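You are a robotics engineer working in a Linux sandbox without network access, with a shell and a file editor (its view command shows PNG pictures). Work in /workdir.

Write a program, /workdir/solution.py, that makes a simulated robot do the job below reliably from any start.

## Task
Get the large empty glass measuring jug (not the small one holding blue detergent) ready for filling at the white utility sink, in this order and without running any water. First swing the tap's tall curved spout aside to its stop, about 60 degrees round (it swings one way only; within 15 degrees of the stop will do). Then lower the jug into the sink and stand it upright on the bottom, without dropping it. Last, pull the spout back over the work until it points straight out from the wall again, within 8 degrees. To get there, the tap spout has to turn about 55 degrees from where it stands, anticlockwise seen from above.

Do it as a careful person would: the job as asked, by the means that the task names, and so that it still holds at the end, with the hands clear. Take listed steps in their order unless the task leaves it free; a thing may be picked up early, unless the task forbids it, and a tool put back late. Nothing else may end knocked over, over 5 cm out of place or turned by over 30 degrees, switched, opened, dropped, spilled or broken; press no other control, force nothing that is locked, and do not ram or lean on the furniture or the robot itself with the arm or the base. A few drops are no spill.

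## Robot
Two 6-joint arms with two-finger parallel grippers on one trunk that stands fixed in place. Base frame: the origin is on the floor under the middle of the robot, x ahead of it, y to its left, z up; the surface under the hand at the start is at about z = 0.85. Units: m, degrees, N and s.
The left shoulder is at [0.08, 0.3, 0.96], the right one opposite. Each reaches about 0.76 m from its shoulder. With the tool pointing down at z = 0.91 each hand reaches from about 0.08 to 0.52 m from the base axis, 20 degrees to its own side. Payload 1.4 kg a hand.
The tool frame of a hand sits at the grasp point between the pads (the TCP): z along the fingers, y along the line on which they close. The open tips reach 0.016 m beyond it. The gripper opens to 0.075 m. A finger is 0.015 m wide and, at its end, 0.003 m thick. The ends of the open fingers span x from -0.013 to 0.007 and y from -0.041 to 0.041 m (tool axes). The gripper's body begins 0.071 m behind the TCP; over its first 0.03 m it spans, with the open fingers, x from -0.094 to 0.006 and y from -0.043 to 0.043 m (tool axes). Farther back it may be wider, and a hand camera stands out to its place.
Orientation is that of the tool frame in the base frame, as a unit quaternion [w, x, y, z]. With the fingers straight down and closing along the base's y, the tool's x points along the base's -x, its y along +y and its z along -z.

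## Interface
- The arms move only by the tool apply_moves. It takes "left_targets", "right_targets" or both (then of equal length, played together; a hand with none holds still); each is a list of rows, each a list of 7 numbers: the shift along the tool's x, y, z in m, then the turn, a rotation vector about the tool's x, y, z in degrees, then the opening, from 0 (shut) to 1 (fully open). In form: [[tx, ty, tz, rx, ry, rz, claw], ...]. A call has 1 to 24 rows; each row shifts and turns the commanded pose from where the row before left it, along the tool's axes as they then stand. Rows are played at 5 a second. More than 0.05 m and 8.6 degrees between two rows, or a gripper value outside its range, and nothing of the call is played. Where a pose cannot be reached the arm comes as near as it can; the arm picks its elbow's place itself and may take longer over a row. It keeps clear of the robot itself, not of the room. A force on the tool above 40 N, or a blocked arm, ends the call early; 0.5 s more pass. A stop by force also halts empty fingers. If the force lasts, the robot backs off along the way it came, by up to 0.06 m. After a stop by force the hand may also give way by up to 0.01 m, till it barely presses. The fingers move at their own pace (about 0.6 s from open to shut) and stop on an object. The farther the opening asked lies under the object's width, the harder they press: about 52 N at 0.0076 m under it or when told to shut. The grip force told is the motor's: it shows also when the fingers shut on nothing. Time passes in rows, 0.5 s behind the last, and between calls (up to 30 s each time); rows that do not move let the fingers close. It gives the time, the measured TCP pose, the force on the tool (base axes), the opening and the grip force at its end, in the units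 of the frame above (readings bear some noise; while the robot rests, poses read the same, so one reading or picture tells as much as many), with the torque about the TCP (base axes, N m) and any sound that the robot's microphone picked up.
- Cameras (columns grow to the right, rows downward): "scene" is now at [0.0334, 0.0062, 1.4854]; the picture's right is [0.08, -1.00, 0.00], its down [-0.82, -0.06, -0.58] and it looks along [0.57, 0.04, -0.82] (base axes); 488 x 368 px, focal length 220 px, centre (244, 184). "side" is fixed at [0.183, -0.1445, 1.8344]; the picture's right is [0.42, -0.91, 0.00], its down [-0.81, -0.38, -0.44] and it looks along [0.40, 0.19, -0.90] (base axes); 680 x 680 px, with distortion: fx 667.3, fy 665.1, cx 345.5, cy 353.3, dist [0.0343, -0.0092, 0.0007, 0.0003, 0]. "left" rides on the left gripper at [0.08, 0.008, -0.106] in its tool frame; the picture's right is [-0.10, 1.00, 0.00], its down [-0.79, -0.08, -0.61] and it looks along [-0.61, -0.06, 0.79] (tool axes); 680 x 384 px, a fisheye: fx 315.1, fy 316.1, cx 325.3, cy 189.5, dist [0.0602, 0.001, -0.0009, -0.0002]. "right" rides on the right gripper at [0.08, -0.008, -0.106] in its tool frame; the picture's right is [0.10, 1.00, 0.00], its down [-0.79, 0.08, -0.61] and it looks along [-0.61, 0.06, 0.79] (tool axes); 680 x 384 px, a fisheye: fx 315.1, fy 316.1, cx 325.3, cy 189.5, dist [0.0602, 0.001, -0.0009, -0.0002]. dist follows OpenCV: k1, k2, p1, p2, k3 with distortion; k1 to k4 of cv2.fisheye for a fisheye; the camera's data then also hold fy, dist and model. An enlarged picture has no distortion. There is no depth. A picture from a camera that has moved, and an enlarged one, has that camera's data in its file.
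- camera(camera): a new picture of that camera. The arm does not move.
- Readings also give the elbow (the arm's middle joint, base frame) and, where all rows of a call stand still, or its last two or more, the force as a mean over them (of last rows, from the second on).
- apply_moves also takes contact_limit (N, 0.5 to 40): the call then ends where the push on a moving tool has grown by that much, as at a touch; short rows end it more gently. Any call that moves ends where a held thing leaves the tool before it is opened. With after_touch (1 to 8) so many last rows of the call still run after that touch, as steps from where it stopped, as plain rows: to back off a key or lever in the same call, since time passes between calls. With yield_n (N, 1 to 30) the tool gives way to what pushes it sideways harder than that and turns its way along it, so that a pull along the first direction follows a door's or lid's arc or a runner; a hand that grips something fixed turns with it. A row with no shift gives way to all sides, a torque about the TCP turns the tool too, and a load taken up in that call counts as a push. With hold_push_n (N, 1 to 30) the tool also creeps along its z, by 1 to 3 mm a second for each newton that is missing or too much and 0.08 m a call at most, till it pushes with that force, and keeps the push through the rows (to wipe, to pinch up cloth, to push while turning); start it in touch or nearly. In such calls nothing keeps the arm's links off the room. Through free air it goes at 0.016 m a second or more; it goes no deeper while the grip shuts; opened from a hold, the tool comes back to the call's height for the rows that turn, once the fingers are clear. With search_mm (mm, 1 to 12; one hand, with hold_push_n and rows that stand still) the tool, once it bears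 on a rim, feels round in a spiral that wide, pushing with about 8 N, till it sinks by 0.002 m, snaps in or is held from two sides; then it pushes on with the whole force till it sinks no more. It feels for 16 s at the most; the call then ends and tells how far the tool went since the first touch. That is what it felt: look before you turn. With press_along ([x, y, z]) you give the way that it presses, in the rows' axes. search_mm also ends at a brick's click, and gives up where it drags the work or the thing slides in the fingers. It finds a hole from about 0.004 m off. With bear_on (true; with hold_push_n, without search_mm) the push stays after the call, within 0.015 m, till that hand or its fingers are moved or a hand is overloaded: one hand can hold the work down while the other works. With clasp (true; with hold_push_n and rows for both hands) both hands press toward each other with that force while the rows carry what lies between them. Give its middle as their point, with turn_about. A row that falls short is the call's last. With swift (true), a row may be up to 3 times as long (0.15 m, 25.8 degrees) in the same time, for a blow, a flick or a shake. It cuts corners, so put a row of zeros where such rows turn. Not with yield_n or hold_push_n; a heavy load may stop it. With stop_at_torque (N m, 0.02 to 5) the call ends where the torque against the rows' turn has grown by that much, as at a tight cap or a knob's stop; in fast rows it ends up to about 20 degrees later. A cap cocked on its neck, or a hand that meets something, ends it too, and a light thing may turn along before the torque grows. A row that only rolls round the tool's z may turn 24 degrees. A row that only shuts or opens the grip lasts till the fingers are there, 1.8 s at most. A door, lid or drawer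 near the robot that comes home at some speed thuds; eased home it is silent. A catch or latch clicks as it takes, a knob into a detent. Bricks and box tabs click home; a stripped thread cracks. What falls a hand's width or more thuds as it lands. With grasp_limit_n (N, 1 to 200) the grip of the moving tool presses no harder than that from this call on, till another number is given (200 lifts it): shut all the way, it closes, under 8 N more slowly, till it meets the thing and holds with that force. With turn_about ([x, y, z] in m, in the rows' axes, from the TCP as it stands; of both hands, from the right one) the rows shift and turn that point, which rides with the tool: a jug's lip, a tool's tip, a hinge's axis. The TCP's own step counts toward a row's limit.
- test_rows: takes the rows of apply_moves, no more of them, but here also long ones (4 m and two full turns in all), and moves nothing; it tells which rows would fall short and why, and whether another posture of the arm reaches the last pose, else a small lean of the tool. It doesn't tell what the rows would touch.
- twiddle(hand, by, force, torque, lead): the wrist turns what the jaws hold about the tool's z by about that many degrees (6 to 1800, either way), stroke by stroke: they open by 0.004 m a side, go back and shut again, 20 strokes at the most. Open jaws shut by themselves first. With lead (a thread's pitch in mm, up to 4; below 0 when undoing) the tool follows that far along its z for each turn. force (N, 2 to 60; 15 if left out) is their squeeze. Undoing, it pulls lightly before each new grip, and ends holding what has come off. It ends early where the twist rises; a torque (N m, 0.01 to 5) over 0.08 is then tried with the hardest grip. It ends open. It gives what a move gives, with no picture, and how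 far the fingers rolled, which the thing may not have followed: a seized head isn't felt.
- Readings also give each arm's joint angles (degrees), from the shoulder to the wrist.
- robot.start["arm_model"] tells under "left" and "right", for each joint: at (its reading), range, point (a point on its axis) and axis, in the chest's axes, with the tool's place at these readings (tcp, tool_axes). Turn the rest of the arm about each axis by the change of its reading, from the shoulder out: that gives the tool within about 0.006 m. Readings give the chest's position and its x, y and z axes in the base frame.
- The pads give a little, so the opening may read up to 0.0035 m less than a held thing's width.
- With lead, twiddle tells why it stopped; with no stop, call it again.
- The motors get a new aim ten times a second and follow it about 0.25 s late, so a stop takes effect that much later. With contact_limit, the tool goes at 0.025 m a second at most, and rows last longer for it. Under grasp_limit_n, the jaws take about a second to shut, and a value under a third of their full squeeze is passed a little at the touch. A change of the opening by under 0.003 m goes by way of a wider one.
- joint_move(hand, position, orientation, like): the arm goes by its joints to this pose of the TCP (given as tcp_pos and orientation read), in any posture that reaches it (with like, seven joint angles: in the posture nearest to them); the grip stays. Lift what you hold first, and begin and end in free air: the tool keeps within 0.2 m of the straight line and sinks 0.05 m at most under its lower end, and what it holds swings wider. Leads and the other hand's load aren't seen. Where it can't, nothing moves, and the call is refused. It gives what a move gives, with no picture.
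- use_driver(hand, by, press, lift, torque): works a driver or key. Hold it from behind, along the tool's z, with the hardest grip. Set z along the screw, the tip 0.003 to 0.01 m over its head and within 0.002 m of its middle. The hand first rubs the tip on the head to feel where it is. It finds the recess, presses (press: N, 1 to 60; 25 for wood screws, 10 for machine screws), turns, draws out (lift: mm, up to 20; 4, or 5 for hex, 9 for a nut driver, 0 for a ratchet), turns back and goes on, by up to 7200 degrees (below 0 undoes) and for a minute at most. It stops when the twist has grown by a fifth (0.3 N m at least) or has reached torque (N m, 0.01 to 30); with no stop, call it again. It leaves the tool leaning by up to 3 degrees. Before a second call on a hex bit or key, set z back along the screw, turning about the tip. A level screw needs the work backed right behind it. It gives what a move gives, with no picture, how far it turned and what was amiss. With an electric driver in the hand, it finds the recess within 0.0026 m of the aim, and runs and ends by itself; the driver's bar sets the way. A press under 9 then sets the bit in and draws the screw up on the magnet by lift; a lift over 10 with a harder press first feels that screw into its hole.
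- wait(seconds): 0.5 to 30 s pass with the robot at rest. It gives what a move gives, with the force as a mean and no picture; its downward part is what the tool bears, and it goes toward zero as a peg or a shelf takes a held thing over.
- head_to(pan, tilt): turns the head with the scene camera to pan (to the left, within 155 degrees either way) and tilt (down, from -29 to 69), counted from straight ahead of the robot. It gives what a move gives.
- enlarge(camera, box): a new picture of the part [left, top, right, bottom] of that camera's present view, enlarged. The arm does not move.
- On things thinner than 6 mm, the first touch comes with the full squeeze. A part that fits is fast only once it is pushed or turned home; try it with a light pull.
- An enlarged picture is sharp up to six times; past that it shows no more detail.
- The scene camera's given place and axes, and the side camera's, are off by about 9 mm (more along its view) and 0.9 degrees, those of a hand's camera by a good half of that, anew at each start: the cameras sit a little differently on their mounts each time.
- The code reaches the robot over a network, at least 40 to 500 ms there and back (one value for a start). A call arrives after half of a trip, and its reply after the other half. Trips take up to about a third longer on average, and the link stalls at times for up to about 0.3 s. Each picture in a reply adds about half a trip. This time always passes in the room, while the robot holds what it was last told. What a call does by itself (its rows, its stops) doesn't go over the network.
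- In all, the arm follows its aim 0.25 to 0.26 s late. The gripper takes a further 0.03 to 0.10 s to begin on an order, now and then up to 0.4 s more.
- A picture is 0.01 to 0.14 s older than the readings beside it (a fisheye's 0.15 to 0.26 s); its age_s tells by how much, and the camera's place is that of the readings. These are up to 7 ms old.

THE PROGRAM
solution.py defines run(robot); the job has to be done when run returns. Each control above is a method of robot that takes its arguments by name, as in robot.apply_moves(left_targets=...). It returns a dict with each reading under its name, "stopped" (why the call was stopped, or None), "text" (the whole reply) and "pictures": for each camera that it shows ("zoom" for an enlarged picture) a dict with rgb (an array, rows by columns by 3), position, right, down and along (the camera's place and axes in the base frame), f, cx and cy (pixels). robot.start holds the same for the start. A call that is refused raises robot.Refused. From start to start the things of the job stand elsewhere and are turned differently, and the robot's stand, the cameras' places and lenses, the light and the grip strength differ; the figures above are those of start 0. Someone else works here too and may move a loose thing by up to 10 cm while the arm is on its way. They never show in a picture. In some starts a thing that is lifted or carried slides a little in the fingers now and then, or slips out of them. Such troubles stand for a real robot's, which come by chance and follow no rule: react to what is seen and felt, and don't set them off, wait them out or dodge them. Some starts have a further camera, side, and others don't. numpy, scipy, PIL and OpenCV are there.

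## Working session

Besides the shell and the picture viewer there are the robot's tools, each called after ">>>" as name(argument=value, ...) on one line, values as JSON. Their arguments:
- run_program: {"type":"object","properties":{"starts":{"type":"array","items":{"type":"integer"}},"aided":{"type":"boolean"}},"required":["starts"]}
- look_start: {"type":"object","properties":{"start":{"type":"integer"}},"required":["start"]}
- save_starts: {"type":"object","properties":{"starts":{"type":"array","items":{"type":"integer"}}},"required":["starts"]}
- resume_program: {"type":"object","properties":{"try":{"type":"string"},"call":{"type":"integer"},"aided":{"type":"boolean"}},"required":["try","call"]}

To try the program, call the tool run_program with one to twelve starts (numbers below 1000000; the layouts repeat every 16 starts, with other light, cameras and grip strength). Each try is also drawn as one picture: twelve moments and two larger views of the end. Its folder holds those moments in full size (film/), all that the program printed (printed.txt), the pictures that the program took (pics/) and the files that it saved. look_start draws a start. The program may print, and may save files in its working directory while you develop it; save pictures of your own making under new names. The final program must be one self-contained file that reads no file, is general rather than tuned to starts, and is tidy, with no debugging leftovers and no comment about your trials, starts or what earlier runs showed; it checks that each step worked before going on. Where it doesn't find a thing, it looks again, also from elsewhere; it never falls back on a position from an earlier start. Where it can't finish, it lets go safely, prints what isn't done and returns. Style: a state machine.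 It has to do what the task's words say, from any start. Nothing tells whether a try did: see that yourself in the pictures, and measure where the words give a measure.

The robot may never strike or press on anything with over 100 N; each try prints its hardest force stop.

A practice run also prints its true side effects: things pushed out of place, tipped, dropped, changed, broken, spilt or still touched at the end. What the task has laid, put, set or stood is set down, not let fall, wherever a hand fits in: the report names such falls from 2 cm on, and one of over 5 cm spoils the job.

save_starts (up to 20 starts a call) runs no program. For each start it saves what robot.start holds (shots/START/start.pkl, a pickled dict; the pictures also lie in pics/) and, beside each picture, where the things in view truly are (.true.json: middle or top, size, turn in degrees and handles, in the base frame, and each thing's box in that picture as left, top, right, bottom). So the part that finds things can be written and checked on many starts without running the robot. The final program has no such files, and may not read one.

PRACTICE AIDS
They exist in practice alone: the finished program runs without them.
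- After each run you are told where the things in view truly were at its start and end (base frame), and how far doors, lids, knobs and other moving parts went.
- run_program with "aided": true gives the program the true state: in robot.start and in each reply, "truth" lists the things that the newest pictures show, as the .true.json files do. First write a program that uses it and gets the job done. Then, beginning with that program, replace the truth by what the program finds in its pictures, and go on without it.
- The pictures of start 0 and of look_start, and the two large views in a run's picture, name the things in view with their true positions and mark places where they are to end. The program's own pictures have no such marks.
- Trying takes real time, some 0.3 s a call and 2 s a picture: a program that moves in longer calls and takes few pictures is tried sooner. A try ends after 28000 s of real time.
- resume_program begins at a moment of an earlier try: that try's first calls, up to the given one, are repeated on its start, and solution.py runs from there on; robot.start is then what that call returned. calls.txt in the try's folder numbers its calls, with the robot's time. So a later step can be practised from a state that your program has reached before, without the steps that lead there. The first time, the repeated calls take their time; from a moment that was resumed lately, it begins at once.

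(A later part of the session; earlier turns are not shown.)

```bash
cd /workdir && sed -n 450,900p solution.py
```

```text
        self.take_up_reading()

    @property
    def width(self):
        return self.reply[self.hand + "_width"]

    @property
    def read_frame(self):
        w, x, y, z = self.reply[self.hand + "_orientation"]
        return np.array(self.reply[self.hand + "_tcp_pos"], float), Rotation.from_quat([x, y, z, w]).as_matrix()

    @property
    def measured(self):
        position, axes = self.read_frame
        return self.pose_at(position, np.degrees(np.arccos(np.clip(-axes[2, 2], -1, 1))))

    def take_up_reading(self):
        self.command, self.aim = self.read_frame, self.measured

    def pose_at(self, point, pitch):
        return np.array([bearing(point - self.base), np.linalg.norm((point - self.base)[:2]), point[2], pitch])

    def frame(self, pose):
        axes = turned(pose[BEARING] * UP) @ turned([0, -pose[PITCH], 0]) @ np.diag([-1.0, 1.0, -1.0])
        return self.base + pose[RADIUS] * heading(pose[BEARING]) + pose[HEIGHT] * UP, axes

    def play(self, frames, pause=0, **options):
        """Lead the tool through these frames. False if the robot cut the move short."""
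        rows = []
        for goal, goal_axes in frames:
            position, axes = self.command
            turn = Rotation.from_matrix(axes.T @ goal_axes).as_rotvec(degrees=True)
            count = int(max(np.linalg.norm(goal - position) / 0.04, np.linalg.norm(turn) / 8)) + 1
            for _ in range(count):
                rows.append([*map(float, np.r_[(goal - position) @ axes, turn] / count), self.opening])
                axes = axes @ turned(turn / count)
            self.command = goal, goal_axes
        rows += [[0.0] * 6 + [self.opening]] * pause
        for first in range(0, len(rows), 24):
            try:
                self.reply = self.robot.apply_moves(**{self.hand + "_targets": rows[first:first + 24]}, **options)
            except self.robot.Refused:
                self.take_up_reading()
                raise
            if self.reply["stopped"] or "out of reach" in self.reply["text"]:
                self.take_up_reading()
                return False
        return True

    def move(self, *poses, step=0.03):
        """Go through these poses, `step` metres a row."""
        frames = []
        for pose in map(within_reach, poses):
            way = pose - self.aim
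            sweep = np.radians(way[BEARING]) * max(pose[RADIUS], self.aim[RADIUS])
            count = int(max(np.linalg.norm([sweep, *way[1:3]]) / step, np.hypot(way[BEARING], way[PITCH]) / 6)) + 1
            frames += [self.frame(within_reach(self.aim + way * (k + 1) / count)) for k in range(count)]
            self.aim = pose
        return self.play(frames)

    def settle(self, pose):
        """Make up for what the soft joints leave between the tool and this pose."""
        miss = np.clip(pose - self.measured, [-2, -0.015, -0.02, 0], [2, 0.015, 0.02, 0])
        return self.move(self.aim + miss, step=0.01)

    def grip(self, opening, **options):
        self.opening = opening
        return self.play([], pause=5 if opening == 0 else 3, **options)

    def rise(self):
        """Go straight up till the hand is clear of all that stands on the worktop, leaning no more than needed."""
        (position, axes), low, frames = self.command, self.aim, []
        for lift in np.arange(0.025, CLEAR_Z - low[HEIGHT] + 0.02, 0.025):
            self.aim = pitched_to_reach(low + shift(height=lift))
            lean = turned((low[PITCH] - self.aim[PITCH]) * heading(low[BEARING] + 90))
            frames.append((position + lift * UP, lean @ axes))
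        return self.play(frames)

    def park(self):
        park = PARKS[self.hand]
        drawn_in = [self.aim[BEARING], min(self.aim[RADIUS], 0.4), park[HEIGHT], np.clip(self.aim[PITCH], 40, 65)]
        arrived = self.move(drawn_in, park)
        if np.any(np.abs(self.measured - park) > [4, 0.02, 0.02, 4]):
            self.take_up_reading()
            arrived = self.move(park)
        return arrived

    def withdraw(self):
        """Rise and park; a move that is cut short gets two more tries."""
        return any(self.rise() and self.park() for _ in range(3))

    def view(self):
        return View(self.robot.camera(camera=self.hand)["pictures"][self.hand])


class Carry:
    """One hand's plan for taking the jug by its rim to a new place, on the side away from its handle."""

    WALL = 0.047
    DROOP = shift(height=0.035, pitch=3.5)

    def __init__(self, arm, jug, goal, clearance):
        self.arm, self.foot, self.goal, self.clearance = arm, jug.foot, goal, clearance
        self.side = -1 if np.sin(np.radians(jug.handle - bearing(jug.foot - arm.base))) > 0 else 1
        self.hand_error, self.gripped_at = np.zeros(3), None
        for self.pitch in range(35, 80):
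            needed = [self.pinch(self.foot), self.hover(), self.lifted(), self.pinch(goal), self.over_goal()]
            self.possible = all(reachable(pose, 0.014) for pose in needed)
            if self.possible:
                break

    def pinch(self, foot):
        """The pose that has the wall of a jug standing there between the fingertips."""
        pose, pitch = self.arm.pose_at(foot + self.hand_error, self.pitch), np.radians(self.pitch)
        depth = np.interp(self.pitch, [30, 50, 65], [0.022, 0.016, 0.009])
        behind = (depth + 0.007 * np.sin(pitch)) * np.tan(pitch) + 0.007 * np.cos(pitch)
        ahead = 0.016 * np.sin(pitch) + 0.008 * np.cos(pitch)
        pose[BEARING] += self.side * np.degrees(np.arcsin(self.WALL / pose[RADIUS]))
        pose[RADIUS] = np.sqrt(pose[RADIUS] ** 2 - self.WALL ** 2) + min((behind - ahead) / 2, 0.015)
        return pose + shift(height=JUG_HEIGHT - depth)

    def lookout(self):
        """A pose from which the hand's camera sees the whole jug."""
        pose = self.arm.pose_at(np.r_[self.foot[:2], CLEAR_Z], 35)
        pose[RADIUS] = max(pose[RADIUS] - 0.125, 0.2)
        return pitched_to_reach(pose)

    def hover(self):
        return self.pinch(self.foot) + shift(-0.035, 0.048)

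    def droop(self, pose):
        """What the jug's weight takes from a commanded pose."""
        return self.DROOP * (pose[RADIUS] / 0.65) ** 1.6

    def lifted(self):
        """Clear of the worktop and still above it, drawn in only as much as the arm's reach needs."""
        pose = self.pinch(self.foot) + shift(-0.02, self.clearance)
        return pose + self.droop(pose)

    def over_goal(self):
        pose = self.pinch(np.r_[self.goal[:2], self.foot[2] + self.clearance])
        return pose + self.droop(pose)


# ---------------------------------------------------------------- the job

HEAD_POSES = [(-3, 42), (-28, 50), (22, 50)]
SINK_SEEN, SPOUT_SEEN, JUG_SEEN, JUG_GLIMPSED = 0.55, 0.35, 0.45, 0.35
ASIDE_AIM, ASIDE, ASIDE_ENOUGH = 59.0, 49.0, 46.5
BACK, BACK_ENOUGH = 4.5, 7.0
SPOUT_GRIP_Z, SPOUT_PITCH, SPOUT_HELD = 1.089, 103.0, 0.018
DEEP_GRIP, BAD_GRIP = 0.014, 0.017
HAND_OVER = [WORKTOP_FRONT + 0.061, WORKTOP_LEFT - 0.061, WORKTOP_Z]
FILLING_PLACE = [0.075, 0.0, BASIN_Z]
STEPS = ("swing the spout aside", "stand the jug in the sink", "pull the spout back")


class Job:
    """A state machine: each state is a method that returns the next one, or None at the end."""

    MOST_VISITS = 10

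    def __init__(self, robot):
        self.robot, self.head = robot, Head(robot)
        self.arms = {hand: Arm(robot, hand) for hand in ("right", "left")}
        self.visits, self.steps_done = Counter(), 0
        self.sink = self.carry = None
        self.spout_depth = 0.008

    def run(self):
        state = self.clear_the_view
        while state:
            name = state.__name__
            self.visits[name] += 1
            try:
                state = state() if self.visits[name] <= self.MOST_VISITS else self.give_up(f"{name} keeps failing")
            except self.robot.Refused as refusal:
                state = self.give_up(f"the robot refused a call in {name}: {refusal}")

    # -- getting ready

    def clear_the_view(self):
        for arm in self.arms.values():
            if not arm.withdraw():
                return self.give_up(f"the {arm.hand} arm is blocked")
        return self.find_sink

    def find_sink(self):
        """Views from differently turned heads tell the sink's place from the camera's own misalignment."""
        for pose in HEAD_POSES:
            self.head.turn(*pose)
            rough = rough_sink(self.head.plain)
            basin = rough.at([0, 0, 0.8])
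            views = [self.head.close_up(basin, 1.1), self.worktop_view(rough)]
            tap_view = self.tap_view(rough)
            for pan, tilt in ((28, 66), (-30, 27)):
                self.head.turn(round(float(bearing(basin))) + pan, tilt)
                views.append(self.head.close_up(basin, 1.2))
            sink, mount, share = fit_sink(rough, views, tap_view)
            if share > SINK_SEEN:
                self.sink, self.head.mount = sink, mount
                return self.spout_aside
        return self.give_up("the sink was not found")

    def worktop_view(self, sink):
        return self.head.close_up(sink.at([0.0, WORKTOP_LEFT - 0.25, 0.88]), 0.9)

    def tap_view(self, sink):
        return self.head.close_up(sink.at([0.23, -0.06, 1.06]), 0.65)

    # -- the spout

    def look_at_spout(self):
        for pose in HEAD_POSES:
            self.head.turn(*pose)
            swing, share = fit_swing(self.tap_view(self.sink), self.sink)
            if share > SPOUT_SEEN:
                return swing
        return None

    def at_outlet(self, arm, swing, depth=0.0):
        return arm.pose_at(self.sink.outlet(swing, SPOUT_GRIP_Z), SPOUT_PITCH) + shift(depth)

    def stroke_spout(self, start, end):
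        """Grip the spout's outlet, lead it toward `end` and let go. If it slips out, the next grip is deeper."""
        arm = min(self.arms.values(), key=lambda arm: max(self.at_outlet(arm, swing)[RADIUS] for swing in (0, 56)))
        outlet = self.at_outlet(arm, start)
        grip, arm.opening = within_reach(outlet + shift(self.spout_depth)), 0.9
        if arm.move(grip + shift(-0.3, pitch=-30), grip + shift(-0.08)) and arm.move(grip, step=0.015):
            arm.grip(0, grasp_limit_n=20)
            self.lead_spout(arm, start, end, grip[RADIUS] - outlet[RADIUS])
            if arm.width < SPOUT_HELD:
                self.spout_depth = min(self.spout_depth + 0.005, 0.023)
            arm.move(np.r_[arm.measured[:2], SPOUT_GRIP_Z, SPOUT_PITCH])
        arm.grip(0.8, grasp_limit_n=200)
        arm.move(arm.aim + shift(-0.1), arm.aim + shift(-0.3, pitch=-30))
        arm.park()

    def lead_spout(self, arm, swing, end, depth):
        """Step along the arc from where the hand really is, keeping the lead that the soft joints need."""
        way, stalls = np.sign(end - swing), 0
        while way * (end - swing) > 1.5 and stalls < 2 and arm.width > SPOUT_HELD:
            lead = np.clip((arm.aim - arm.measured) * [1, 0, 0.7, 0], [-7, 0, -0.03, 0], [7, 0, 0.03, 0])
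            if not arm.move(self.at_outlet(arm, swing + way * min(7, way * (end - swing)), depth) + lead, step=0.012):
                return
            before, swing = swing, self.sink.swing_at(arm.frame(arm.measured - shift(depth))[0])
            stalls += way * (swing - before) < 1

    def spout_aside(self):
        swing, strokes = self.look_at_spout(), self.visits["spout_aside"] - 1
        if swing is None:
            return self.give_up("the spout was not found")
        if swing >= (ASIDE if strokes < 2 else ASIDE_ENOUGH):
            print(f"The spout stands {swing:.0f} degrees aside.")
            self.steps_done = 1
            return self.find_jug
        self.stroke_spout(swing, ASIDE_AIM)
        return self.spout_aside

    def spout_back(self):
        """The spout trails the hand, so a further stroke aims a little past straight out."""
        swing, strokes = self.look_at_spout(), self.visits["spout_back"] - 1
        if swing is None:
            return self.give_up("the spout was not found")
        if abs(swing) <= (BACK if strokes < 2 else BACK_ENOUGH):
            print(f"The spout is back, {abs(swing):.0f} degrees from straight out. The job is done.")
            return None
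        self.stroke_spout(swing, -np.sign(swing) * min(2 * strokes, 4))
        return self.spout_back

    # -- the jug

    def look_for_jug(self, view, places):
        """The jug among these places, confirmed in a closer view, or None."""
        foot, share = fit_jug(view, places)
        if share < JUG_GLIMPSED:
            return None
        view = self.head.close_up(foot + UP * JUG_HEIGHT / 2, 0.5)
        foot, share = fit_jug(view, around(foot, 0.02, 0.004))
        return Jug(foot, handle_direction(view, foot)) if share > JUG_SEEN else None

    def look_in_basin(self):
        return self.look_for_jug(self.head.close_up(self.sink.at([0, 0, 0.6]), 0.7), self.sink.basin_places())

    def find_jug(self):
        for pose in HEAD_POSES:
            self.head.turn(*pose)
            jug = self.look_for_jug(self.worktop_view(self.sink), self.sink.worktop_places())
            if jug:
                return self.plan_carry(jug)
        return self.check_jug

    def plan_carry(self, jug):
        """Straight into the sink if the left hand can hold the jug well, else to the corner first."""
        corner = self.sink.at(HAND_OVER)
        direct = Carry(self.arms["left"], jug, self.sink.at(FILLING_PLACE), 0.045)
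        relay = Carry(self.arms["right"], jug, corner, 0.02)
        gain = np.linalg.norm(jug.foot - BASES["left"]) - np.linalg.norm(corner - BASES["left"])
        self.carry = direct if direct.possible and (direct.pitch <= 58 or gain < 0.015) else relay
        return self.reach_for_jug if self.carry.possible else self.give_up("the jug stands out of reach")

    def reach_for_jug(self):
        """The hand is not quite where it reads, so its own camera corrects the aim on the way."""
        carry, arm = self.carry, self.carry.arm
        arm.opening = OPEN
        if not arm.move(carry.lookout()):
            return self.back_off
        error, share = jug_from_hand(arm.view(), arm.read_frame[0], carry.foot)
        if share > JUG_SEEN and np.linalg.norm(error) < 0.025:
            carry.hand_error = 0.75 * error
        hover = carry.hover()
        return self.last_look if arm.move(hover + shift(-0.02, 0.03), hover) else self.back_off

    def last_look(self):
        """The jug may have been moved while the hand was on its way."""
        foot, arm = self.carry.foot, self.carry.arm
        in_sight, share = jug_in_place(self.head.close_up(foot + UP * JUG_HEIGHT / 2, 0.5), foot)
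        if in_sight < 0.1:
            still_there = jug_from_hand(arm.view(), arm.read_frame[0], foot)[1] > 0.25
        else:
            still_there = share > JUG_SEEN
        return self.grip_jug if still_there else self.back_off

    def holding_jug(self):
        return self.carry.arm.opening == 0 and self.carry.arm.width > 0.002

    def grip_jug(self):
        arm, pinch = self.carry.arm, self.carry.pinch(self.carry.foot)
        if not arm.move(pinch, step=0.01) or arm.measured[HEIGHT] > pinch[HEIGHT] + 0.016:
            return self.back_off
        arm.settle(pinch)
        arm.grip(0)
        if arm.width > DEEP_GRIP:
            arm.grip(0.55)
            arm.settle(pinch + shift(height=0.005))
            arm.grip(0)
        if not self.holding_jug() or arm.width > BAD_GRIP:
            arm.grip(0.6)
            return self.back_off
        self.carry.gripped_at = arm.measured
        return self.lift_jug

    def lift_jug(self):
        carry, arm = self.carry, self.carry.arm
        arm.move(arm.aim + shift(-0.005, 0.025, 1.5), carry.lifted(), step=0.012)
        for _ in range(3):
            missing = carry.gripped_at[HEIGHT] + carry.clearance - arm.measured[HEIGHT]
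            if not self.holding_jug():
                return self.back_off
            if missing < 0.006:
                return self.carry_jug
            arm.move(arm.aim + shift(-0.003, missing + 0.002), step=0.012)
        return self.put_jug_back

    def carry_jug(self):
        carry, arm = self.carry, self.carry.arm
        arrived = arm.move(carry.over_goal() + shift(height=arm.aim[HEIGHT] - carry.lifted()[HEIGHT]), step=0.025)
        if not self.holding_jug():
            return self.back_off
        return self.set_jug_down if arrived else self.put_jug_back

    def stand_jug(self, foot):
        """Lower the held jug till it stands there and let go. False if it meets something higher up."""
        arm, pose = self.carry.arm, self.carry.pinch(foot)
        pose[HEIGHT] = self.carry.gripped_at[HEIGHT] + foot[2] - self.carry.foot[2]
        pose[PITCH] += self.carry.droop(pose)[PITCH]
        if arm.aim[HEIGHT] > pose[HEIGHT] + 0.1 and not arm.move(pose + shift(height=0.05), step=0.025):
            return False
        arm.move(pose + shift(height=0.005), step=0.008)
        stalls = 0
        for _ in range(8):
            before = arm.measured[HEIGHT]
            arm.move(arm.aim + shift(height=-0.01), step=0.005)
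            above = arm.measured[HEIGHT] - pose[HEIGHT]
            stalls = stalls + 1 if before - arm.measured[HEIGHT] < 0.003 else 0
            if not self.holding_jug() or stalls > (0 if above < 0.005 else 1):
                break
        if above > 0.03 or not self.holding_jug():
            return False
        arm.move(np.r_[arm.aim[:2], arm.measured[HEIGHT] - 0.004, self.carry.pitch])
        arm.grip(0.6)
        arm.move(arm.aim + shift(height=0.05), step=0.012)
        return True

    def set_jug_down(self):
        if not self.stand_jug(self.carry.goal):
            return self.put_jug_back if self.holding_jug() else self.back_off
        self.carry.arm.withdraw()
        return self.check_jug if self.carry.goal[2] == BASIN_Z else self.find_jug

    def return_jug(self):
        """Stand the held jug where it was taken from."""
        carry, arm = self.carry, self.carry.arm
        arm.move(arm.aim + shift(height=carry.lifted()[HEIGHT] - arm.aim[HEIGHT]), carry.lifted(), step=0.02)
        self.stand_jug(carry.foot)

    def put_jug_back(self):
        print("The jug cannot be taken to its place; putting it back.")
        self.return_jug()
        return self.give_up("the jug cannot be set down") if self.holding_jug() else self.back_off

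    def back_off(self):
        print("The hand has no hold of the jug; looking for it again.")
        self.carry.arm.withdraw()
        return self.find_jug

    def check_jug(self):
        for pose in HEAD_POSES:
            self.head.turn(*pose)
            if self.look_in_basin():
                print("The jug stands upright in the sink.")
                self.steps_done, self.carry = 2, None
                return self.spout_back
        if self.visits["check_jug"] < 2:
            return self.find_jug
        return self.give_up("no upright jug is seen on the worktop or in the sink")

    # -- when it cannot go on

    def give_up(self, reason):
        """Open the fingers only once the jug is lowered onto something, and clear the hands."""
        try:
            if self.carry and self.holding_jug():
                self.return_jug()
            for arm in self.arms.values():
                arm.grip(max(arm.opening, 0.6))
                arm.withdraw()
        except self.robot.Refused as refusal:
            print(f"The hands could not be cleared: {refusal}")
        print(f"Stopped: {reason}. Not done: {', '.join(STEPS[self.steps_done:])}.")


def run(robot):
    Job(robot).run()
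```

>>> run_program(starts=[100,101,102,103,104,105,106,107,108,109,110,111], aided=false)

```text
start 100: the program ran to its end; ended at 143 s after 95 calls; force stops 0; side effects: none; picture: runs/015_start100/film.png
truly, at the start (base frame, m): tap spout middle [0.795, 0.17, 1.13], turned to 0.0 degrees (shut 0.0, open 60.0); measuring jug middle [0.669, -0.387, 0.915], turned 6.0 degrees; utility sink middle [0.633, 0.17, 0.43], turned -90.0 degrees; tumble dryer water tank middle [0.398, -0.312, 0.768], slid to 0.0 (shut 0.0, open 0.2); tumble dryer program dial middle [0.316, -0.495, 0.776], turned to -0.0 degrees (shut 0.0, open 315.0); tumble dryer power button middle [0.324, -0.65, 0.76], slid to -0.0 (shut 0.0, open 0.002)
truly, at the end (base frame, m): tap spout middle [0.795, 0.169, 1.13], turned to 0.6 degrees (shut 0.0, open 60.0); measuring jug middle [0.647, 0.181, 0.615], turned 60.0 degrees; utility sink middle [0.633, 0.17, 0.43], turned -90.0 degrees; tumble dryer program dial middle [0.316, -0.495, 0.776], turned to -0.0 degrees (shut 0.0, open 315.0); tumble dryer power button middle [0.324, -0.65, 0.76], slid to -0.0 (shut 0.0, open 0.002); tumble dryer start button middle [0.324, -0.755, 0.76], slid to -0.0 (shut 0.0, open 0.002)
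truly, parts that move: tap spout turns from 0 (shut) to 60 (open) degrees: 0 at the start, -0.7 to 53 on the way, 0.6 at the end; tumble dryer water tank slides from 0 (shut) to 200 (open) mm: 0 at the start, 0 to 0 on the way, 0 at the end; tumble dryer program dial turns from 0 (shut) to 315 (open) degrees: -0 at the start, -0 to -0 on the way, -0 at the end; tumble dryer power button slides from 0 (shut) to 2 (open) mm: -0 at the start, -0 to -0 on the way, -0 at the end; boost button slides from 0 (shut) to 3 (open) mm: -0 at the start, -0 to -0 on the way, -0 at the end; tumble dryer start button slides from 0 (shut) to 2 (open) mm: -0 at the start, -0 to -0 on the way, -0 at the end; hot tap turns from 0 (shut) to 85 (open) degrees: 0 at the start, 0 to 0 on the way, 0 at the end; cold tap turns from 0 (shut) to 85 (open) degrees: -0 at the start, -0 to -0 on the way, -0 at the end
The spout stands 53 degrees aside.
The jug stands upright in the sink.
The spout is back, 0 degrees from straight out. The job is done.

start 101: the program ran to its end; ended at 115 s after 79 calls; force stops 0; side effects: none; picture: runs/015_start101/film.png
truly, at the start (base frame, m): tap spout middle [0.795, 0.22, 1.13], turned to 0.0 degrees (shut 0.0, open 60.0); measuring jug middle [0.429, -0.212, 0.915], turned 125.0 degrees; utility sink middle [0.633, 0.22, 0.43], turned -90.0 degrees; tumble dryer water tank middle [0.398, -0.262, 0.768], slid to 0.0 (shut 0.0, open 0.2); tumble dryer program dial middle [0.316, -0.445, 0.776], turned to -0.0 degrees (shut 0.0, open 315.0)
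truly, at the end (base frame, m): tap spout middle [0.795, 0.218, 1.13], turned to 1.4 degrees (shut 0.0, open 60.0); measuring jug middle [0.629, 0.223, 0.615], turned -179.0 degrees; utility sink middle [0.633, 0.22, 0.43], turned -90.0 degrees; tumble dryer program dial middle [0.316, -0.445, 0.776], turned to -0.0 degrees (shut 0.0, open 315.0); tumble dryer power button middle [0.324, -0.6, 0.76], slid to -0.0 (shut 0.0, open 0.002); tumble dryer start button middle [0.324, -0.705, 0.76], slid to -0.0 (shut 0.0, open 0.002)
truly, parts that move: tap spout turns from 0 (shut) to 60 (open) degrees: 0 at the start, 0 to 59.5 on the way, 1.4 at the end; tumble dryer water tank slides from 0 (shut) to 200 (open) mm: 0 at the start, 0 to 0 on the way, 0 at the end; tumble dryer program dial turns from 0 (shut) to 315 (open) degrees: -0 at the start, -0 to -0 on the way, -0 at the end; boost button slides from 0 (shut) to 3 (open) mm: -0 at the start, -0 to -0 on the way, -0 at the end; tumble dryer power button slides from 0 (shut) to 2 (open) mm: -0 at the start, -0 to -0 on the way, -0 at the end; tumble dryer start button slides from 0 (shut) to 2 (open) mm: -0 at the start, -0 to -0 on the way, -0 at the end; hot tap turns from 0 (shut) to 85 (open) degrees: 0 at the start, 0 to 0 on the way, 0 at the end; cold tap turns from 0 (shut) to 85 (open) degrees: -0 at the start, -0 to -0 on the way, -0 at the end
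The spout stands 59 degrees aside.
The jug stands upright in the sink.
The spout is back, 1 degrees from straight out. The job is done.

start 102: the program ran to its end; ended at 179 s after 107 calls; force stops 0; side effects: none; picture: runs/015_start102/film.png
truly, at the start (base frame, m): tap spout middle [0.795, 0.17, 1.13], turned to 0.0 degrees (shut 0.0, open 60.0); measuring jug middle [0.65, -0.333, 0.915], turned 73.0 degrees; utility sink middle [0.633, 0.17, 0.43], turned -90.0 degrees; tumble dryer water tank middle [0.398, -0.312, 0.768], slid to 0.0 (shut 0.0, open 0.2); tumble dryer program dial middle [0.316, -0.495, 0.776], turned to -0.0 degrees (shut 0.0, open 315.0); tumble dryer power button middle [0.324, -0.65, 0.76], slid to -0.0 (shut 0.0, open 0.002)
truly, at the end (base frame, m): tap spout middle [0.795, 0.169, 1.13], turned to 1.1 degrees (shut 0.0, open 60.0); measuring jug middle [0.633, 0.178, 0.615], turned 122.0 degrees; utility sink middle [0.633, 0.17, 0.43], turned -90.0 degrees; tumble dryer program dial middle [0.316, -0.495, 0.776], turned to -0.0 degrees (shut 0.0, open 315.0); tumble dryer power button middle [0.324, -0.65, 0.76], slid to -0.0 (shut 0.0, open 0.002); tumble dryer start button middle [0.324, -0.755, 0.76], slid to -0.0 (shut 0.0, open 0.002)
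truly, parts that move: tap spout turns from 0 (shut) to 60 (open) degrees: 0 at the start, -0.8 to 53.1 on the way, 1.1 at the end; tumble dryer water tank slides from 0 (shut) to 200 (open) mm: 0 at the start, 0 to 0 on the way, 0 at the end; tumble dryer program dial turns from 0 (shut) to 315 (open) degrees: -0 at the start, -0 to -0 on the way, -0 at the end; tumble dryer power button slides from 0 (shut) to 2 (open) mm: -0 at the start, -0 to -0 on the way, -0 at the end; boost button slides from 0 (shut) to 3 (open) mm: -0 at the start, -0 to -0 on the way, -0 at the end; tumble dryer start button slides from 0 (shut) to 2 (open) mm: -0 at the start, -0 to -0 on the way, -0 at the end; hot tap turns from 0 (shut) to 85 (open) degrees: 0 at the start, 0 to 0 on the way, 0 at the end; cold tap turns from 0 (shut) to 85 (open) degrees: -0 at the start, -0 to -0 on the way, -0 at the end
The spout stands 53 degrees aside.
The jug stands upright in the sink.
The spout is back, 1 degrees from straight out. The job is done.

start 103: the program ran to its end; ended at 142 s after 96 calls; force stops 0; side effects: none; picture: runs/015_start103/film.png
truly, at the start (base frame, m): tap spout middle [0.795, 0.22, 1.13], turned to 0.0 degrees (shut 0.0, open 60.0); measuring jug middle [0.493, -0.327, 0.915], turned 74.0 degrees; utility sink middle [0.633, 0.22, 0.43], turned -90.0 degrees; tumble dryer water tank middle [0.398, -0.262, 0.768], slid to 0.0 (shut 0.0, open 0.2); tumble dryer program dial middle [0.316, -0.445, 0.776], turned to -0.0 degrees (shut 0.0, open 315.0); tumble dryer power button middle [0.324, -0.6, 0.76], slid to -0.0 (shut 0.0, open 0.002); tumble dryer start button middle [0.324, -0.705, 0.76], slid to -0.0 (shut 0.0, open 0.002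)
truly, at the end (base frame, m): tap spout middle [0.795, 0.216, 1.13], turned to 3.3 degrees (shut 0.0, open 60.0); measuring jug middle [0.631, 0.233, 0.615], turned 135.0 degrees; utility sink middle [0.633, 0.22, 0.43], turned -90.0 degrees; tumble dryer power button middle [0.324, -0.6, 0.76], slid to -0.0 (shut 0.0, open 0.002); tumble dryer program dial middle [0.316, -0.445, 0.776], turned to -0.0 degrees (shut 0.0, open 315.0); tumble dryer start button middle [0.324, -0.705, 0.76], slid to -0.0 (shut 0.0, open 0.002)
truly, parts that move: tap spout turns from 0 (shut) to 60 (open) degrees: 0 at the start, 0 to 60 on the way, 3.3 at the end; tumble dryer water tank slides from 0 (shut) to 200 (open) mm: 0 at the start, 0 to 0 on the way, 0 at the end; tumble dryer program dial turns from 0 (shut) to 315 (open) degrees: -0 at the start, -0 to -0 on the way, -0 at the end; tumble dryer power button slides from 0 (shut) to 2 (open) mm: -0 at the start, -0 to -0 on the way, -0 at the end; tumble dryer start button slides from 0 (shut) to 2 (open) mm: -0 at the start, -0 to -0 on the way, -0 at the end; hot tap turns from 0 (shut) to 85 (open) degrees: 0 at the start, 0 to 0 on the way, 0 at the end; cold tap turns from 0 (shut) to 85 (open) degrees: -0 at the start, -0 to -0 on the way, -0 at the end; boost button slides from 0 (shut) to 3 (open) mm: -0 at the start, -0 to -0 on the way, -0 at the end
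The spout stands 60 degrees aside.
The jug stands upright in the sink.
The spout is back, 3 degrees from straight out. The job is done.

start 104: the program ran to its end; ended at 179 s after 103 calls; force stops 0; side effects: none; picture: runs/015_start104/film.png
truly, at the start (base frame, m): tap spout middle [0.795, 0.17, 1.13], turned to 0.0 degrees (shut 0.0, open 60.0); measuring jug middle [0.511, -0.365, 0.915], turned 135.0 degrees; utility sink middle [0.633, 0.17, 0.43], turned -90.0 degrees; tumble dryer water tank middle [0.398, -0.312, 0.768], slid to 0.0 (shut 0.0, open 0.2); tumble dryer program dial middle [0.316, -0.495, 0.776], turned to -0.0 degrees (shut 0.0, open 315.0); tumble dryer power button middle [0.324, -0.65, 0.76], slid to -0.0 (shut 0.0, open 0.002)
truly, at the end (base frame, m): tap spout middle [0.795, 0.169, 1.13], turned to 0.9 degrees (shut 0.0, open 60.0); measuring jug middle [0.635, 0.174, 0.615], turned -166.0 degrees; utility sink middle [0.633, 0.17, 0.43], turned -90.0 degrees; tumble dryer program dial middle [0.316, -0.495, 0.776], turned to -0.0 degrees (shut 0.0, open 315.0); tumble dryer power button middle [0.324, -0.65, 0.76], slid to -0.0 (shut 0.0, open 0.002); tumble dryer start button middle [0.324, -0.755, 0.76], slid to -0.0 (shut 0.0, open 0.002)
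truly, parts that move: tap spout turns from 0 (shut) to 60 (open) degrees: 0 at the start, -0.8 to 50.3 on the way, 0.9 at the end; tumble dryer water tank slides from 0 (shut) to 200 (open) mm: 0 at the start, 0 to 0 on the way, 0 at the end; tumble dryer program dial turns from 0 (shut) to 315 (open) degrees: -0 at the start, -0 to -0 on the way, -0 at the end; tumble dryer power button slides from 0 (shut) to 2 (open) mm: -0 at the start, -0 to -0 on the way, -0 at the end; tumble dryer start button slides from 0 (shut) to 2 (open) mm: -0 at the start, -0 to -0 on the way, -0 at the end; hot tap turns from 0 (shut) to 85 (open) degrees: 0 at the start, 0 to 0 on the way, 0 at the end; cold tap turns from 0 (shut) to 85 (open) degrees: -0 at the start, -0 to -0 on the way, -0 at the end; boost button slides from 0 (shut) to 3 (open) mm: -0 at the start, -0 to -0 on the way, -0 at the end
The spout stands 50 degrees aside.
The jug stands upright in the sink.
The spout is back, 1 degrees from straight out. The job is done.

start 105: the program ran to its end; ended at 185 s after 109 calls; force stops 0; side effects: none; picture: runs/015_start105/film.png
truly, at the start (base frame, m): tap spout middle [0.795, 0.17, 1.13], turned to 0.0 degrees (shut 0.0, open 60.0); measuring jug middle [0.557, -0.361, 0.915], turned -113.0 degrees; utility sink middle [0.633, 0.17, 0.43], turned -90.0 degrees; tumble dryer water tank middle [0.398, -0.312, 0.768], slid to 0.0 (shut 0.0, open 0.2); tumble dryer program dial middle [0.316, -0.495, 0.776], turned to -0.0 degrees (shut 0.0, open 315.0); tumble dryer power button middle [0.324, -0.65, 0.76], slid to -0.0 (shut 0.0, open 0.002)
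truly, at the end (base frame, m): tap spout middle [0.795, 0.168, 1.13], turned to 1.6 degrees (shut 0.0, open 60.0); measuring jug middle [0.662, 0.157, 0.615], turned -40.0 degrees; utility sink middle [0.633, 0.17, 0.43], turned -90.0 degrees; tumble dryer program dial middle [0.316, -0.495, 0.776], turned to -0.0 degrees (shut 0.0, open 315.0); tumble dryer power button middle [0.324, -0.65, 0.76], slid to -0.0 (shut 0.0, open 0.002); tumble dryer start button middle [0.324, -0.755, 0.76], slid to -0.0 (shut 0.0, open 0.002)
truly, parts that move: tap spout turns from 0 (shut) to 60 (open) degrees: 0 at the start, 0 to 55 on the way, 1.6 at the end; tumble dryer water tank slides from 0 (shut) to 200 (open) mm: 0 at the start, 0 to 0 on the way, 0 at the end; tumble dryer program dial turns from 0 (shut) to 315 (open) degrees: -0 at the start, -0 to -0 on the way, -0 at the end; tumble dryer power button slides from 0 (shut) to 2 (open) mm: -0 at the start, -0 to -0 on the way, -0 at the end; boost button slides from 0 (shut) to 3 (open) mm: -0 at the start, -0 to -0 on the way, -0 at the end; tumble dryer start button slides from 0 (shut) to 2 (open) mm: -0 at the start, -0 to -0 on the way, -0 at the end; hot tap turns from 0 (shut) to 85 (open) degrees: 0 at the start, 0 to 0 on the way, 0 at the end; cold tap turns from 0 (shut) to 85 (open) degrees: -0 at the start, -0 to -0 on the way, -0 at the end
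The spout stands 54 degrees aside.
The jug stands upright in the sink.
The spout is back, 1 degrees from straight out. The job is done.

start 106: the program ran to its end; ended at 148 s after 94 calls; force stops 0; side effects: none; picture: runs/015_start106/film.png
truly, at the start (base frame, m): tap spout middle [0.795, 0.17, 1.13], turned to 0.0 degrees (shut 0.0, open 60.0); measuring jug middle [0.483, -0.343, 0.915], turned 159.0 degrees; utility sink middle [0.633, 0.17, 0.43], turned -90.0 degrees; tumble dryer water tank middle [0.398, -0.312, 0.768], slid to 0.0 (shut 0.0, open 0.2); tumble dryer program dial middle [0.316, -0.495, 0.776], turned to -0.0 degrees (shut 0.0, open 315.0); tumble dryer power button middle [0.324, -0.65, 0.76], slid to -0.0 (shut 0.0, open 0.002)
truly, at the end (base frame, m): tap spout middle [0.795, 0.169, 1.13], turned to 0.5 degrees (shut 0.0, open 60.0); measuring jug middle [0.628, 0.164, 0.615], turned -144.0 degrees; utility sink middle [0.633, 0.17, 0.43], turned -90.0 degrees; tumble dryer program dial middle [0.316, -0.495, 0.776], turned to -0.0 degrees (shut 0.0, open 315.0); tumble dryer power button middle [0.324, -0.65, 0.76], slid to -0.0 (shut 0.0, open 0.002); tumble dryer start button middle [0.324, -0.755, 0.76], slid to -0.0 (shut 0.0, open 0.002)
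truly, parts that move: tap spout turns from 0 (shut) to 60 (open) degrees: 0 at the start, -0.9 to 50.2 on the way, 0.5 at the end; tumble dryer water tank slides from 0 (shut) to 200 (open) mm: 0 at the start, 0 to 0 on the way, 0 at the end; tumble dryer program dial turns from 0 (shut) to 315 (open) degrees: -0 at the start, -0 to -0 on the way, -0 at the end; tumble dryer power button slides from 0 (shut) to 2 (open) mm: -0 at the start, -0 to -0 on the way, -0 at the end; tumble dryer start button slides from 0 (shut) to 2 (open) mm: -0 at the start, -0 to -0 on the way, -0 at the end; hot tap turns from 0 (shut) to 85 (open) degrees: 0 at the start, 0 to 0 on the way, 0 at the end; cold tap turns from 0 (shut) to 85 (open) degrees: -0 at the start, -0 to -0 on the way, -0 at the end; boost button slides from 0 (shut) to 3 (open) mm: -0 at the start, -0 to -0 on the way, -0 at the end
The spout stands 50 degrees aside.
The jug stands upright in the sink.
The spout is back, 0 degrees from straight out. The job is done.

start 107: the program ran to its end; ended at 144 s after 95 calls; force stops 0; side effects: none; picture: runs/015_start107/film.png
truly, at the start (base frame, m): tap spout middle [0.795, 0.17, 1.13], turned to 0.0 degrees (shut 0.0, open 60.0); measuring jug middle [0.578, -0.35, 0.915], turned -108.0 degrees; utility sink middle [0.633, 0.17, 0.43], turned -90.0 degrees; tumble dryer water tank middle [0.398, -0.312, 0.768], slid to 0.0 (shut 0.0, open 0.2); tumble dryer program dial middle [0.316, -0.495, 0.776], turned to -0.0 degrees (shut 0.0, open 315.0); tumble dryer power button middle [0.324, -0.65, 0.76], slid to -0.0 (shut 0.0, open 0.002)
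truly, at the end (base frame, m): tap spout middle [0.795, 0.167, 1.13], turned to 2.0 degrees (shut 0.0, open 60.0); measuring jug middle [0.674, 0.153, 0.615], turned -33.0 degrees; utility sink middle [0.633, 0.17, 0.43], turned -90.0 degrees; tumble dryer program dial middle [0.316, -0.495, 0.776], turned to -0.0 degrees (shut 0.0, open 315.0); tumble dryer power button middle [0.324, -0.65, 0.76], slid to -0.0 (shut 0.0, open 0.002); tumble dryer start button middle [0.324, -0.755, 0.76], slid to -0.0 (shut 0.0, open 0.002)
truly, parts that move: tap spout turns from 0 (shut) to 60 (open) degrees: 0 at the start, 0 to 51.9 on the way, 2 at the end; tumble dryer water tank slides from 0 (shut) to 200 (open) mm: 0 at the start, 0 to 0 on the way, 0 at the end; tumble dryer program dial turns from 0 (shut) to 315 (open) degrees: -0 at the start, -0 to -0 on the way, -0 at the end; tumble dryer power button slides from 0 (shut) to 2 (open) mm: -0 at the start, -0 to -0 on the way, -0 at the end; hot tap turns from 0 (shut) to 85 (open) degrees: 0 at the start, 0 to 0 on the way, 0 at the end; cold tap turns from 0 (shut) to 85 (open) degrees: -0 at the start, -0 to -0 on the way, -0 at the end; boost button slides from 0 (shut) to 3 (open) mm: -0 at the start, -0 to -0 on the way, -0 at the end; tumble dryer start button slides from 0 (shut) to 2 (open) mm: -0 at the start, -0 to -0 on the way, -0 at the end
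The spout stands 52 degrees aside.
The jug stands upright in the sink.
The spout is back, 2 degrees from straight out. The job is done.

start 108: the program ran to its end; ended at 171 s after 104 calls; force stops 0; side effects: none; picture: runs/015_start108/film.png
truly, at the start (base frame, m): tap spout middle [0.795, 0.17, 1.13], turned to 0.0 degrees (shut 0.0, open 60.0); measuring jug middle [0.535, -0.316, 0.915], turned -95.0 degrees; utility sink middle [0.633, 0.17, 0.43], turned -90.0 degrees; tumble dryer water tank middle [0.398, -0.312, 0.768], slid to 0.0 (shut 0.0, open 0.2); tumble dryer program dial middle [0.316, -0.495, 0.776], turned to -0.0 degrees (shut 0.0, open 315.0); tumble dryer power button middle [0.324, -0.65, 0.76], slid to -0.0 (shut 0.0, open 0.002)
truly, at the end (base frame, m): tap spout middle [0.795, 0.166, 1.13], turned to 3.2 degrees (shut 0.0, open 60.0); measuring jug middle [0.667, 0.167, 0.615], turned -30.0 degrees; utility sink middle [0.633, 0.17, 0.43], turned -90.0 degrees; tumble dryer program dial middle [0.316, -0.495, 0.776], turned to -0.0 degrees (shut 0.0, open 315.0); tumble dryer power button middle [0.324, -0.65, 0.76], slid to -0.0 (shut 0.0, open 0.002); tumble dryer start button middle [0.324, -0.755, 0.76], slid to -0.0 (shut 0.0, open 0.002)
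truly, parts that move: tap spout turns from 0 (shut) to 60 (open) degrees: 0 at the start, 0 to 51.6 on the way, 3.2 at the end; tumble dryer water tank slides from 0 (shut) to 200 (open) mm: 0 at the start, 0 to 0 on the way, 0 at the end; tumble dryer program dial turns from 0 (shut) to 315 (open) degrees: -0 at the start, -0 to -0 on the way, -0 at the end; tumble dryer power button slides from 0 (shut) to 2 (open) mm: -0 at the start, -0 to -0 on the way, -0 at the end; tumble dryer start button slides from 0 (shut) to 2 (open) mm: -0 at the start, -0 to -0 on the way, -0 at the end; boost button slides from 0 (shut) to 3 (open) mm: -0 at the start, -0 to -0 on the way, -0 at the end; hot tap turns from 0 (shut) to 85 (open) degrees: 0 at the start, 0 to 0 on the way, 0 at the end; cold tap turns from 0 (shut) to 85 (open) degrees: -0 at the start, -0 to -0 on the way, -0 at the end
The spout stands 51 degrees aside.
The jug stands upright in the sink.
The spout is back, 3 degrees from straight out. The job is done.

start 109: the program ran to its end; ended at 207 s after 107 calls; force stops 0; side effects: none; picture: runs/015_start109/film.png
truly, at the start (base frame, m): tap spout middle [0.795, 0.12, 1.13], turned to 0.0 degrees (shut 0.0, open 60.0); measuring jug middle [0.506, -0.323, 0.915], turned -136.0 degrees; utility sink middle [0.633, 0.12, 0.43], turned -90.0 degrees; tumble dryer water tank middle [0.398, -0.362, 0.768], slid to 0.0 (shut 0.0, open 0.2); tumble dryer program dial middle [0.316, -0.545, 0.776], turned to -0.0 degrees (shut 0.0, open 315.0); tumble dryer power button middle [0.324, -0.7, 0.76], slid to -0.0 (shut 0.0, open 0.002)
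truly, at the end (base frame, m): tap spout middle [0.795, 0.122, 1.13], turned to -1.2 degrees (shut 0.0, open 60.0); measuring jug middle [0.655, 0.106, 0.615], turned -88.0 degrees; utility sink middle [0.633, 0.12, 0.43], turned -90.0 degrees; tumble dryer program dial middle [0.316, -0.545, 0.776], turned to -0.0 degrees (shut 0.0, open 315.0); tumble dryer power button middle [0.324, -0.7, 0.76], slid to -0.0 (shut 0.0, open 0.002)
truly, parts that move: tap spout turns from 0 (shut) to 60 (open) degrees: 0 at the start, -1.2 to 55.8 on the way, -1.2 at the end; tumble dryer water tank slides from 0 (shut) to 200 (open) mm: 0 at the start, 0 to 0 on the way, 0 at the end; tumble dryer program dial turns from 0 (shut) to 315 (open) degrees: -0 at the start, -0 to -0 on the way, -0 at the end; tumble dryer power button slides from 0 (shut) to 2 (open) mm: -0 at the start, -0 to -0 on the way, -0 at the end; boost button slides from 0 (shut) to 3 (open) mm: -0 at the start, -0 to -0 on the way, -0 at the end; cold tap turns from 0 (shut) to 85 (open) degrees: -0 at the start, -0 to -0 on the way, -0 at the end; hot tap turns from 0 (shut) to 85 (open) degrees: 0 at the start, 0 to 0 on the way, 0 at the end
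The spout stands 55 degrees aside.
The jug stands upright in the sink.
The spout is back, 1 degrees from straight out. The job is done.

start 110: the program ran to its end; ended at 165 s after 94 calls; force stops 0; side effects: none; picture: runs/015_start110/film.png
truly, at the start (base frame, m): tap spout middle [0.795, 0.22, 1.13], turned to 0.0 degrees (shut 0.0, open 60.0); measuring jug middle [0.588, -0.277, 0.915], turned 125.0 degrees; utility sink middle [0.633, 0.22, 0.43], turned -90.0 degrees; tumble dryer water tank middle [0.398, -0.262, 0.768], slid to 0.0 (shut 0.0, open 0.2); tumble dryer program dial middle [0.316, -0.445, 0.776], turned to -0.0 degrees (shut 0.0, open 315.0); tumble dryer power button middle [0.324, -0.6, 0.76], slid to -0.0 (shut 0.0, open 0.002)
truly, at the end (base frame, m): tap spout middle [0.795, 0.218, 1.13], turned to 1.4 degrees (shut 0.0, open 60.0); measuring jug middle [0.626, 0.216, 0.615], turned -174.0 degrees; utility sink middle [0.633, 0.22, 0.43], turned -90.0 degrees; tumble dryer power button middle [0.324, -0.6, 0.76], slid to -0.0 (shut 0.0, open 0.002); tumble dryer program dial middle [0.316, -0.445, 0.776], turned to -0.0 degrees (shut 0.0, open 315.0); tumble dryer start button middle [0.324, -0.705, 0.76], slid to -0.0 (shut 0.0, open 0.002)
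truly, parts that move: tap spout turns from 0 (shut) to 60 (open) degrees: 0 at the start, -0.2 to 55.7 on the way, 1.4 at the end; tumble dryer water tank slides from 0 (shut) to 200 (open) mm: 0 at the start, 0 to 0 on the way, 0 at the end; tumble dryer program dial turns from 0 (shut) to 315 (open) degrees: -0 at the start, -0 to -0 on the way, -0 at the end; tumble dryer power button slides from 0 (shut) to 2 (open) mm: -0 at the start, -0 to -0 on the way, -0 at the end; tumble dryer start button slides from 0 (shut) to 2 (open) mm: -0 at the start, -0 to -0 on the way, -0 at the end; hot tap turns from 0 (shut) to 85 (open) degrees: 0 at the start, 0 to 0 on the way, 0 at the end; cold tap turns from 0 (shut) to 85 (open) degrees: -0 at the start, -0 to -0 on the way, -0 at the end; boost button slides from 0 (shut) to 3 (open) mm: -0 at the start, -0 to -0 on the way, -0 at the end
The spout stands 55 degrees aside.
The jug stands upright in the sink.
The spout is back, 1 degrees from straight out. The job is done.

start 111: the program ran to its end; ended at 156 s after 93 calls; force stops 0; side effects: none; picture: runs/015_start111/film.png
truly, at the start (base frame, m): tap spout middle [0.795, 0.17, 1.13], turned to 0.0 degrees (shut 0.0, open 60.0); measuring jug middle [0.539, -0.272, 0.915], turned -163.0 degrees; utility sink middle [0.633, 0.17, 0.43], turned -90.0 degrees; tumble dryer water tank middle [0.398, -0.312, 0.768], slid to 0.0 (shut 0.0, open 0.2); tumble dryer program dial middle [0.316, -0.495, 0.776], turned to -0.0 degrees (shut 0.0, open 315.0); tumble dryer power button middle [0.324, -0.65, 0.76], slid to -0.0 (shut 0.0, open 0.002)
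truly, at the end (base frame, m): tap spout middle [0.795, 0.17, 1.13], turned to 0.3 degrees (shut 0.0, open 60.0); measuring jug middle [0.657, 0.146, 0.615], turned -86.0 degrees; utility sink middle [0.633, 0.17, 0.43], turned -90.0 degrees; tumble dryer program dial middle [0.316, -0.495, 0.776], turned to -0.0 degrees (shut 0.0, open 315.0); tumble dryer power button middle [0.324, -0.65, 0.76], slid to -0.0 (shut 0.0, open 0.002); tumble dryer start button middle [0.324, -0.755, 0.76], slid to -0.0 (shut 0.0, open 0.002)
truly, parts that move: tap spout turns from 0 (shut) to 60 (open) degrees: 0 at the start, -1.7 to 49.2 on the way, 0.3 at the end; tumble dryer water tank slides from 0 (shut) to 200 (open) mm: 0 at the start, 0 to 0 on the way, 0 at the end; tumble dryer program dial turns from 0 (shut) to 315 (open) degrees: -0 at the start, -0 to -0 on the way, -0 at the end; tumble dryer power button slides from 0 (shut) to 2 (open) mm: -0 at the start, -0 to -0 on the way, -0 at the end; tumble dryer start button slides from 0 (shut) to 2 (open) mm: -0 at the start, -0 to -0 on the way, -0 at the end; hot tap turns from 0 (shut) to 85 (open) degrees: 0 at the start, 0 to 0 on the way, 0 at the end; cold tap turns from 0 (shut) to 85 (open) degrees: -0 at the start, -0 to -0 on the way, -0 at the end; boost button slides from 0 (shut) to 3 (open) mm: -0 at the start, -0 to -0 on the way, -0 at the end
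The spout stands 49 degrees aside.
The jug stands upright in the sink.
The spout is back, 0 degrees from straight out. The job is done.
```

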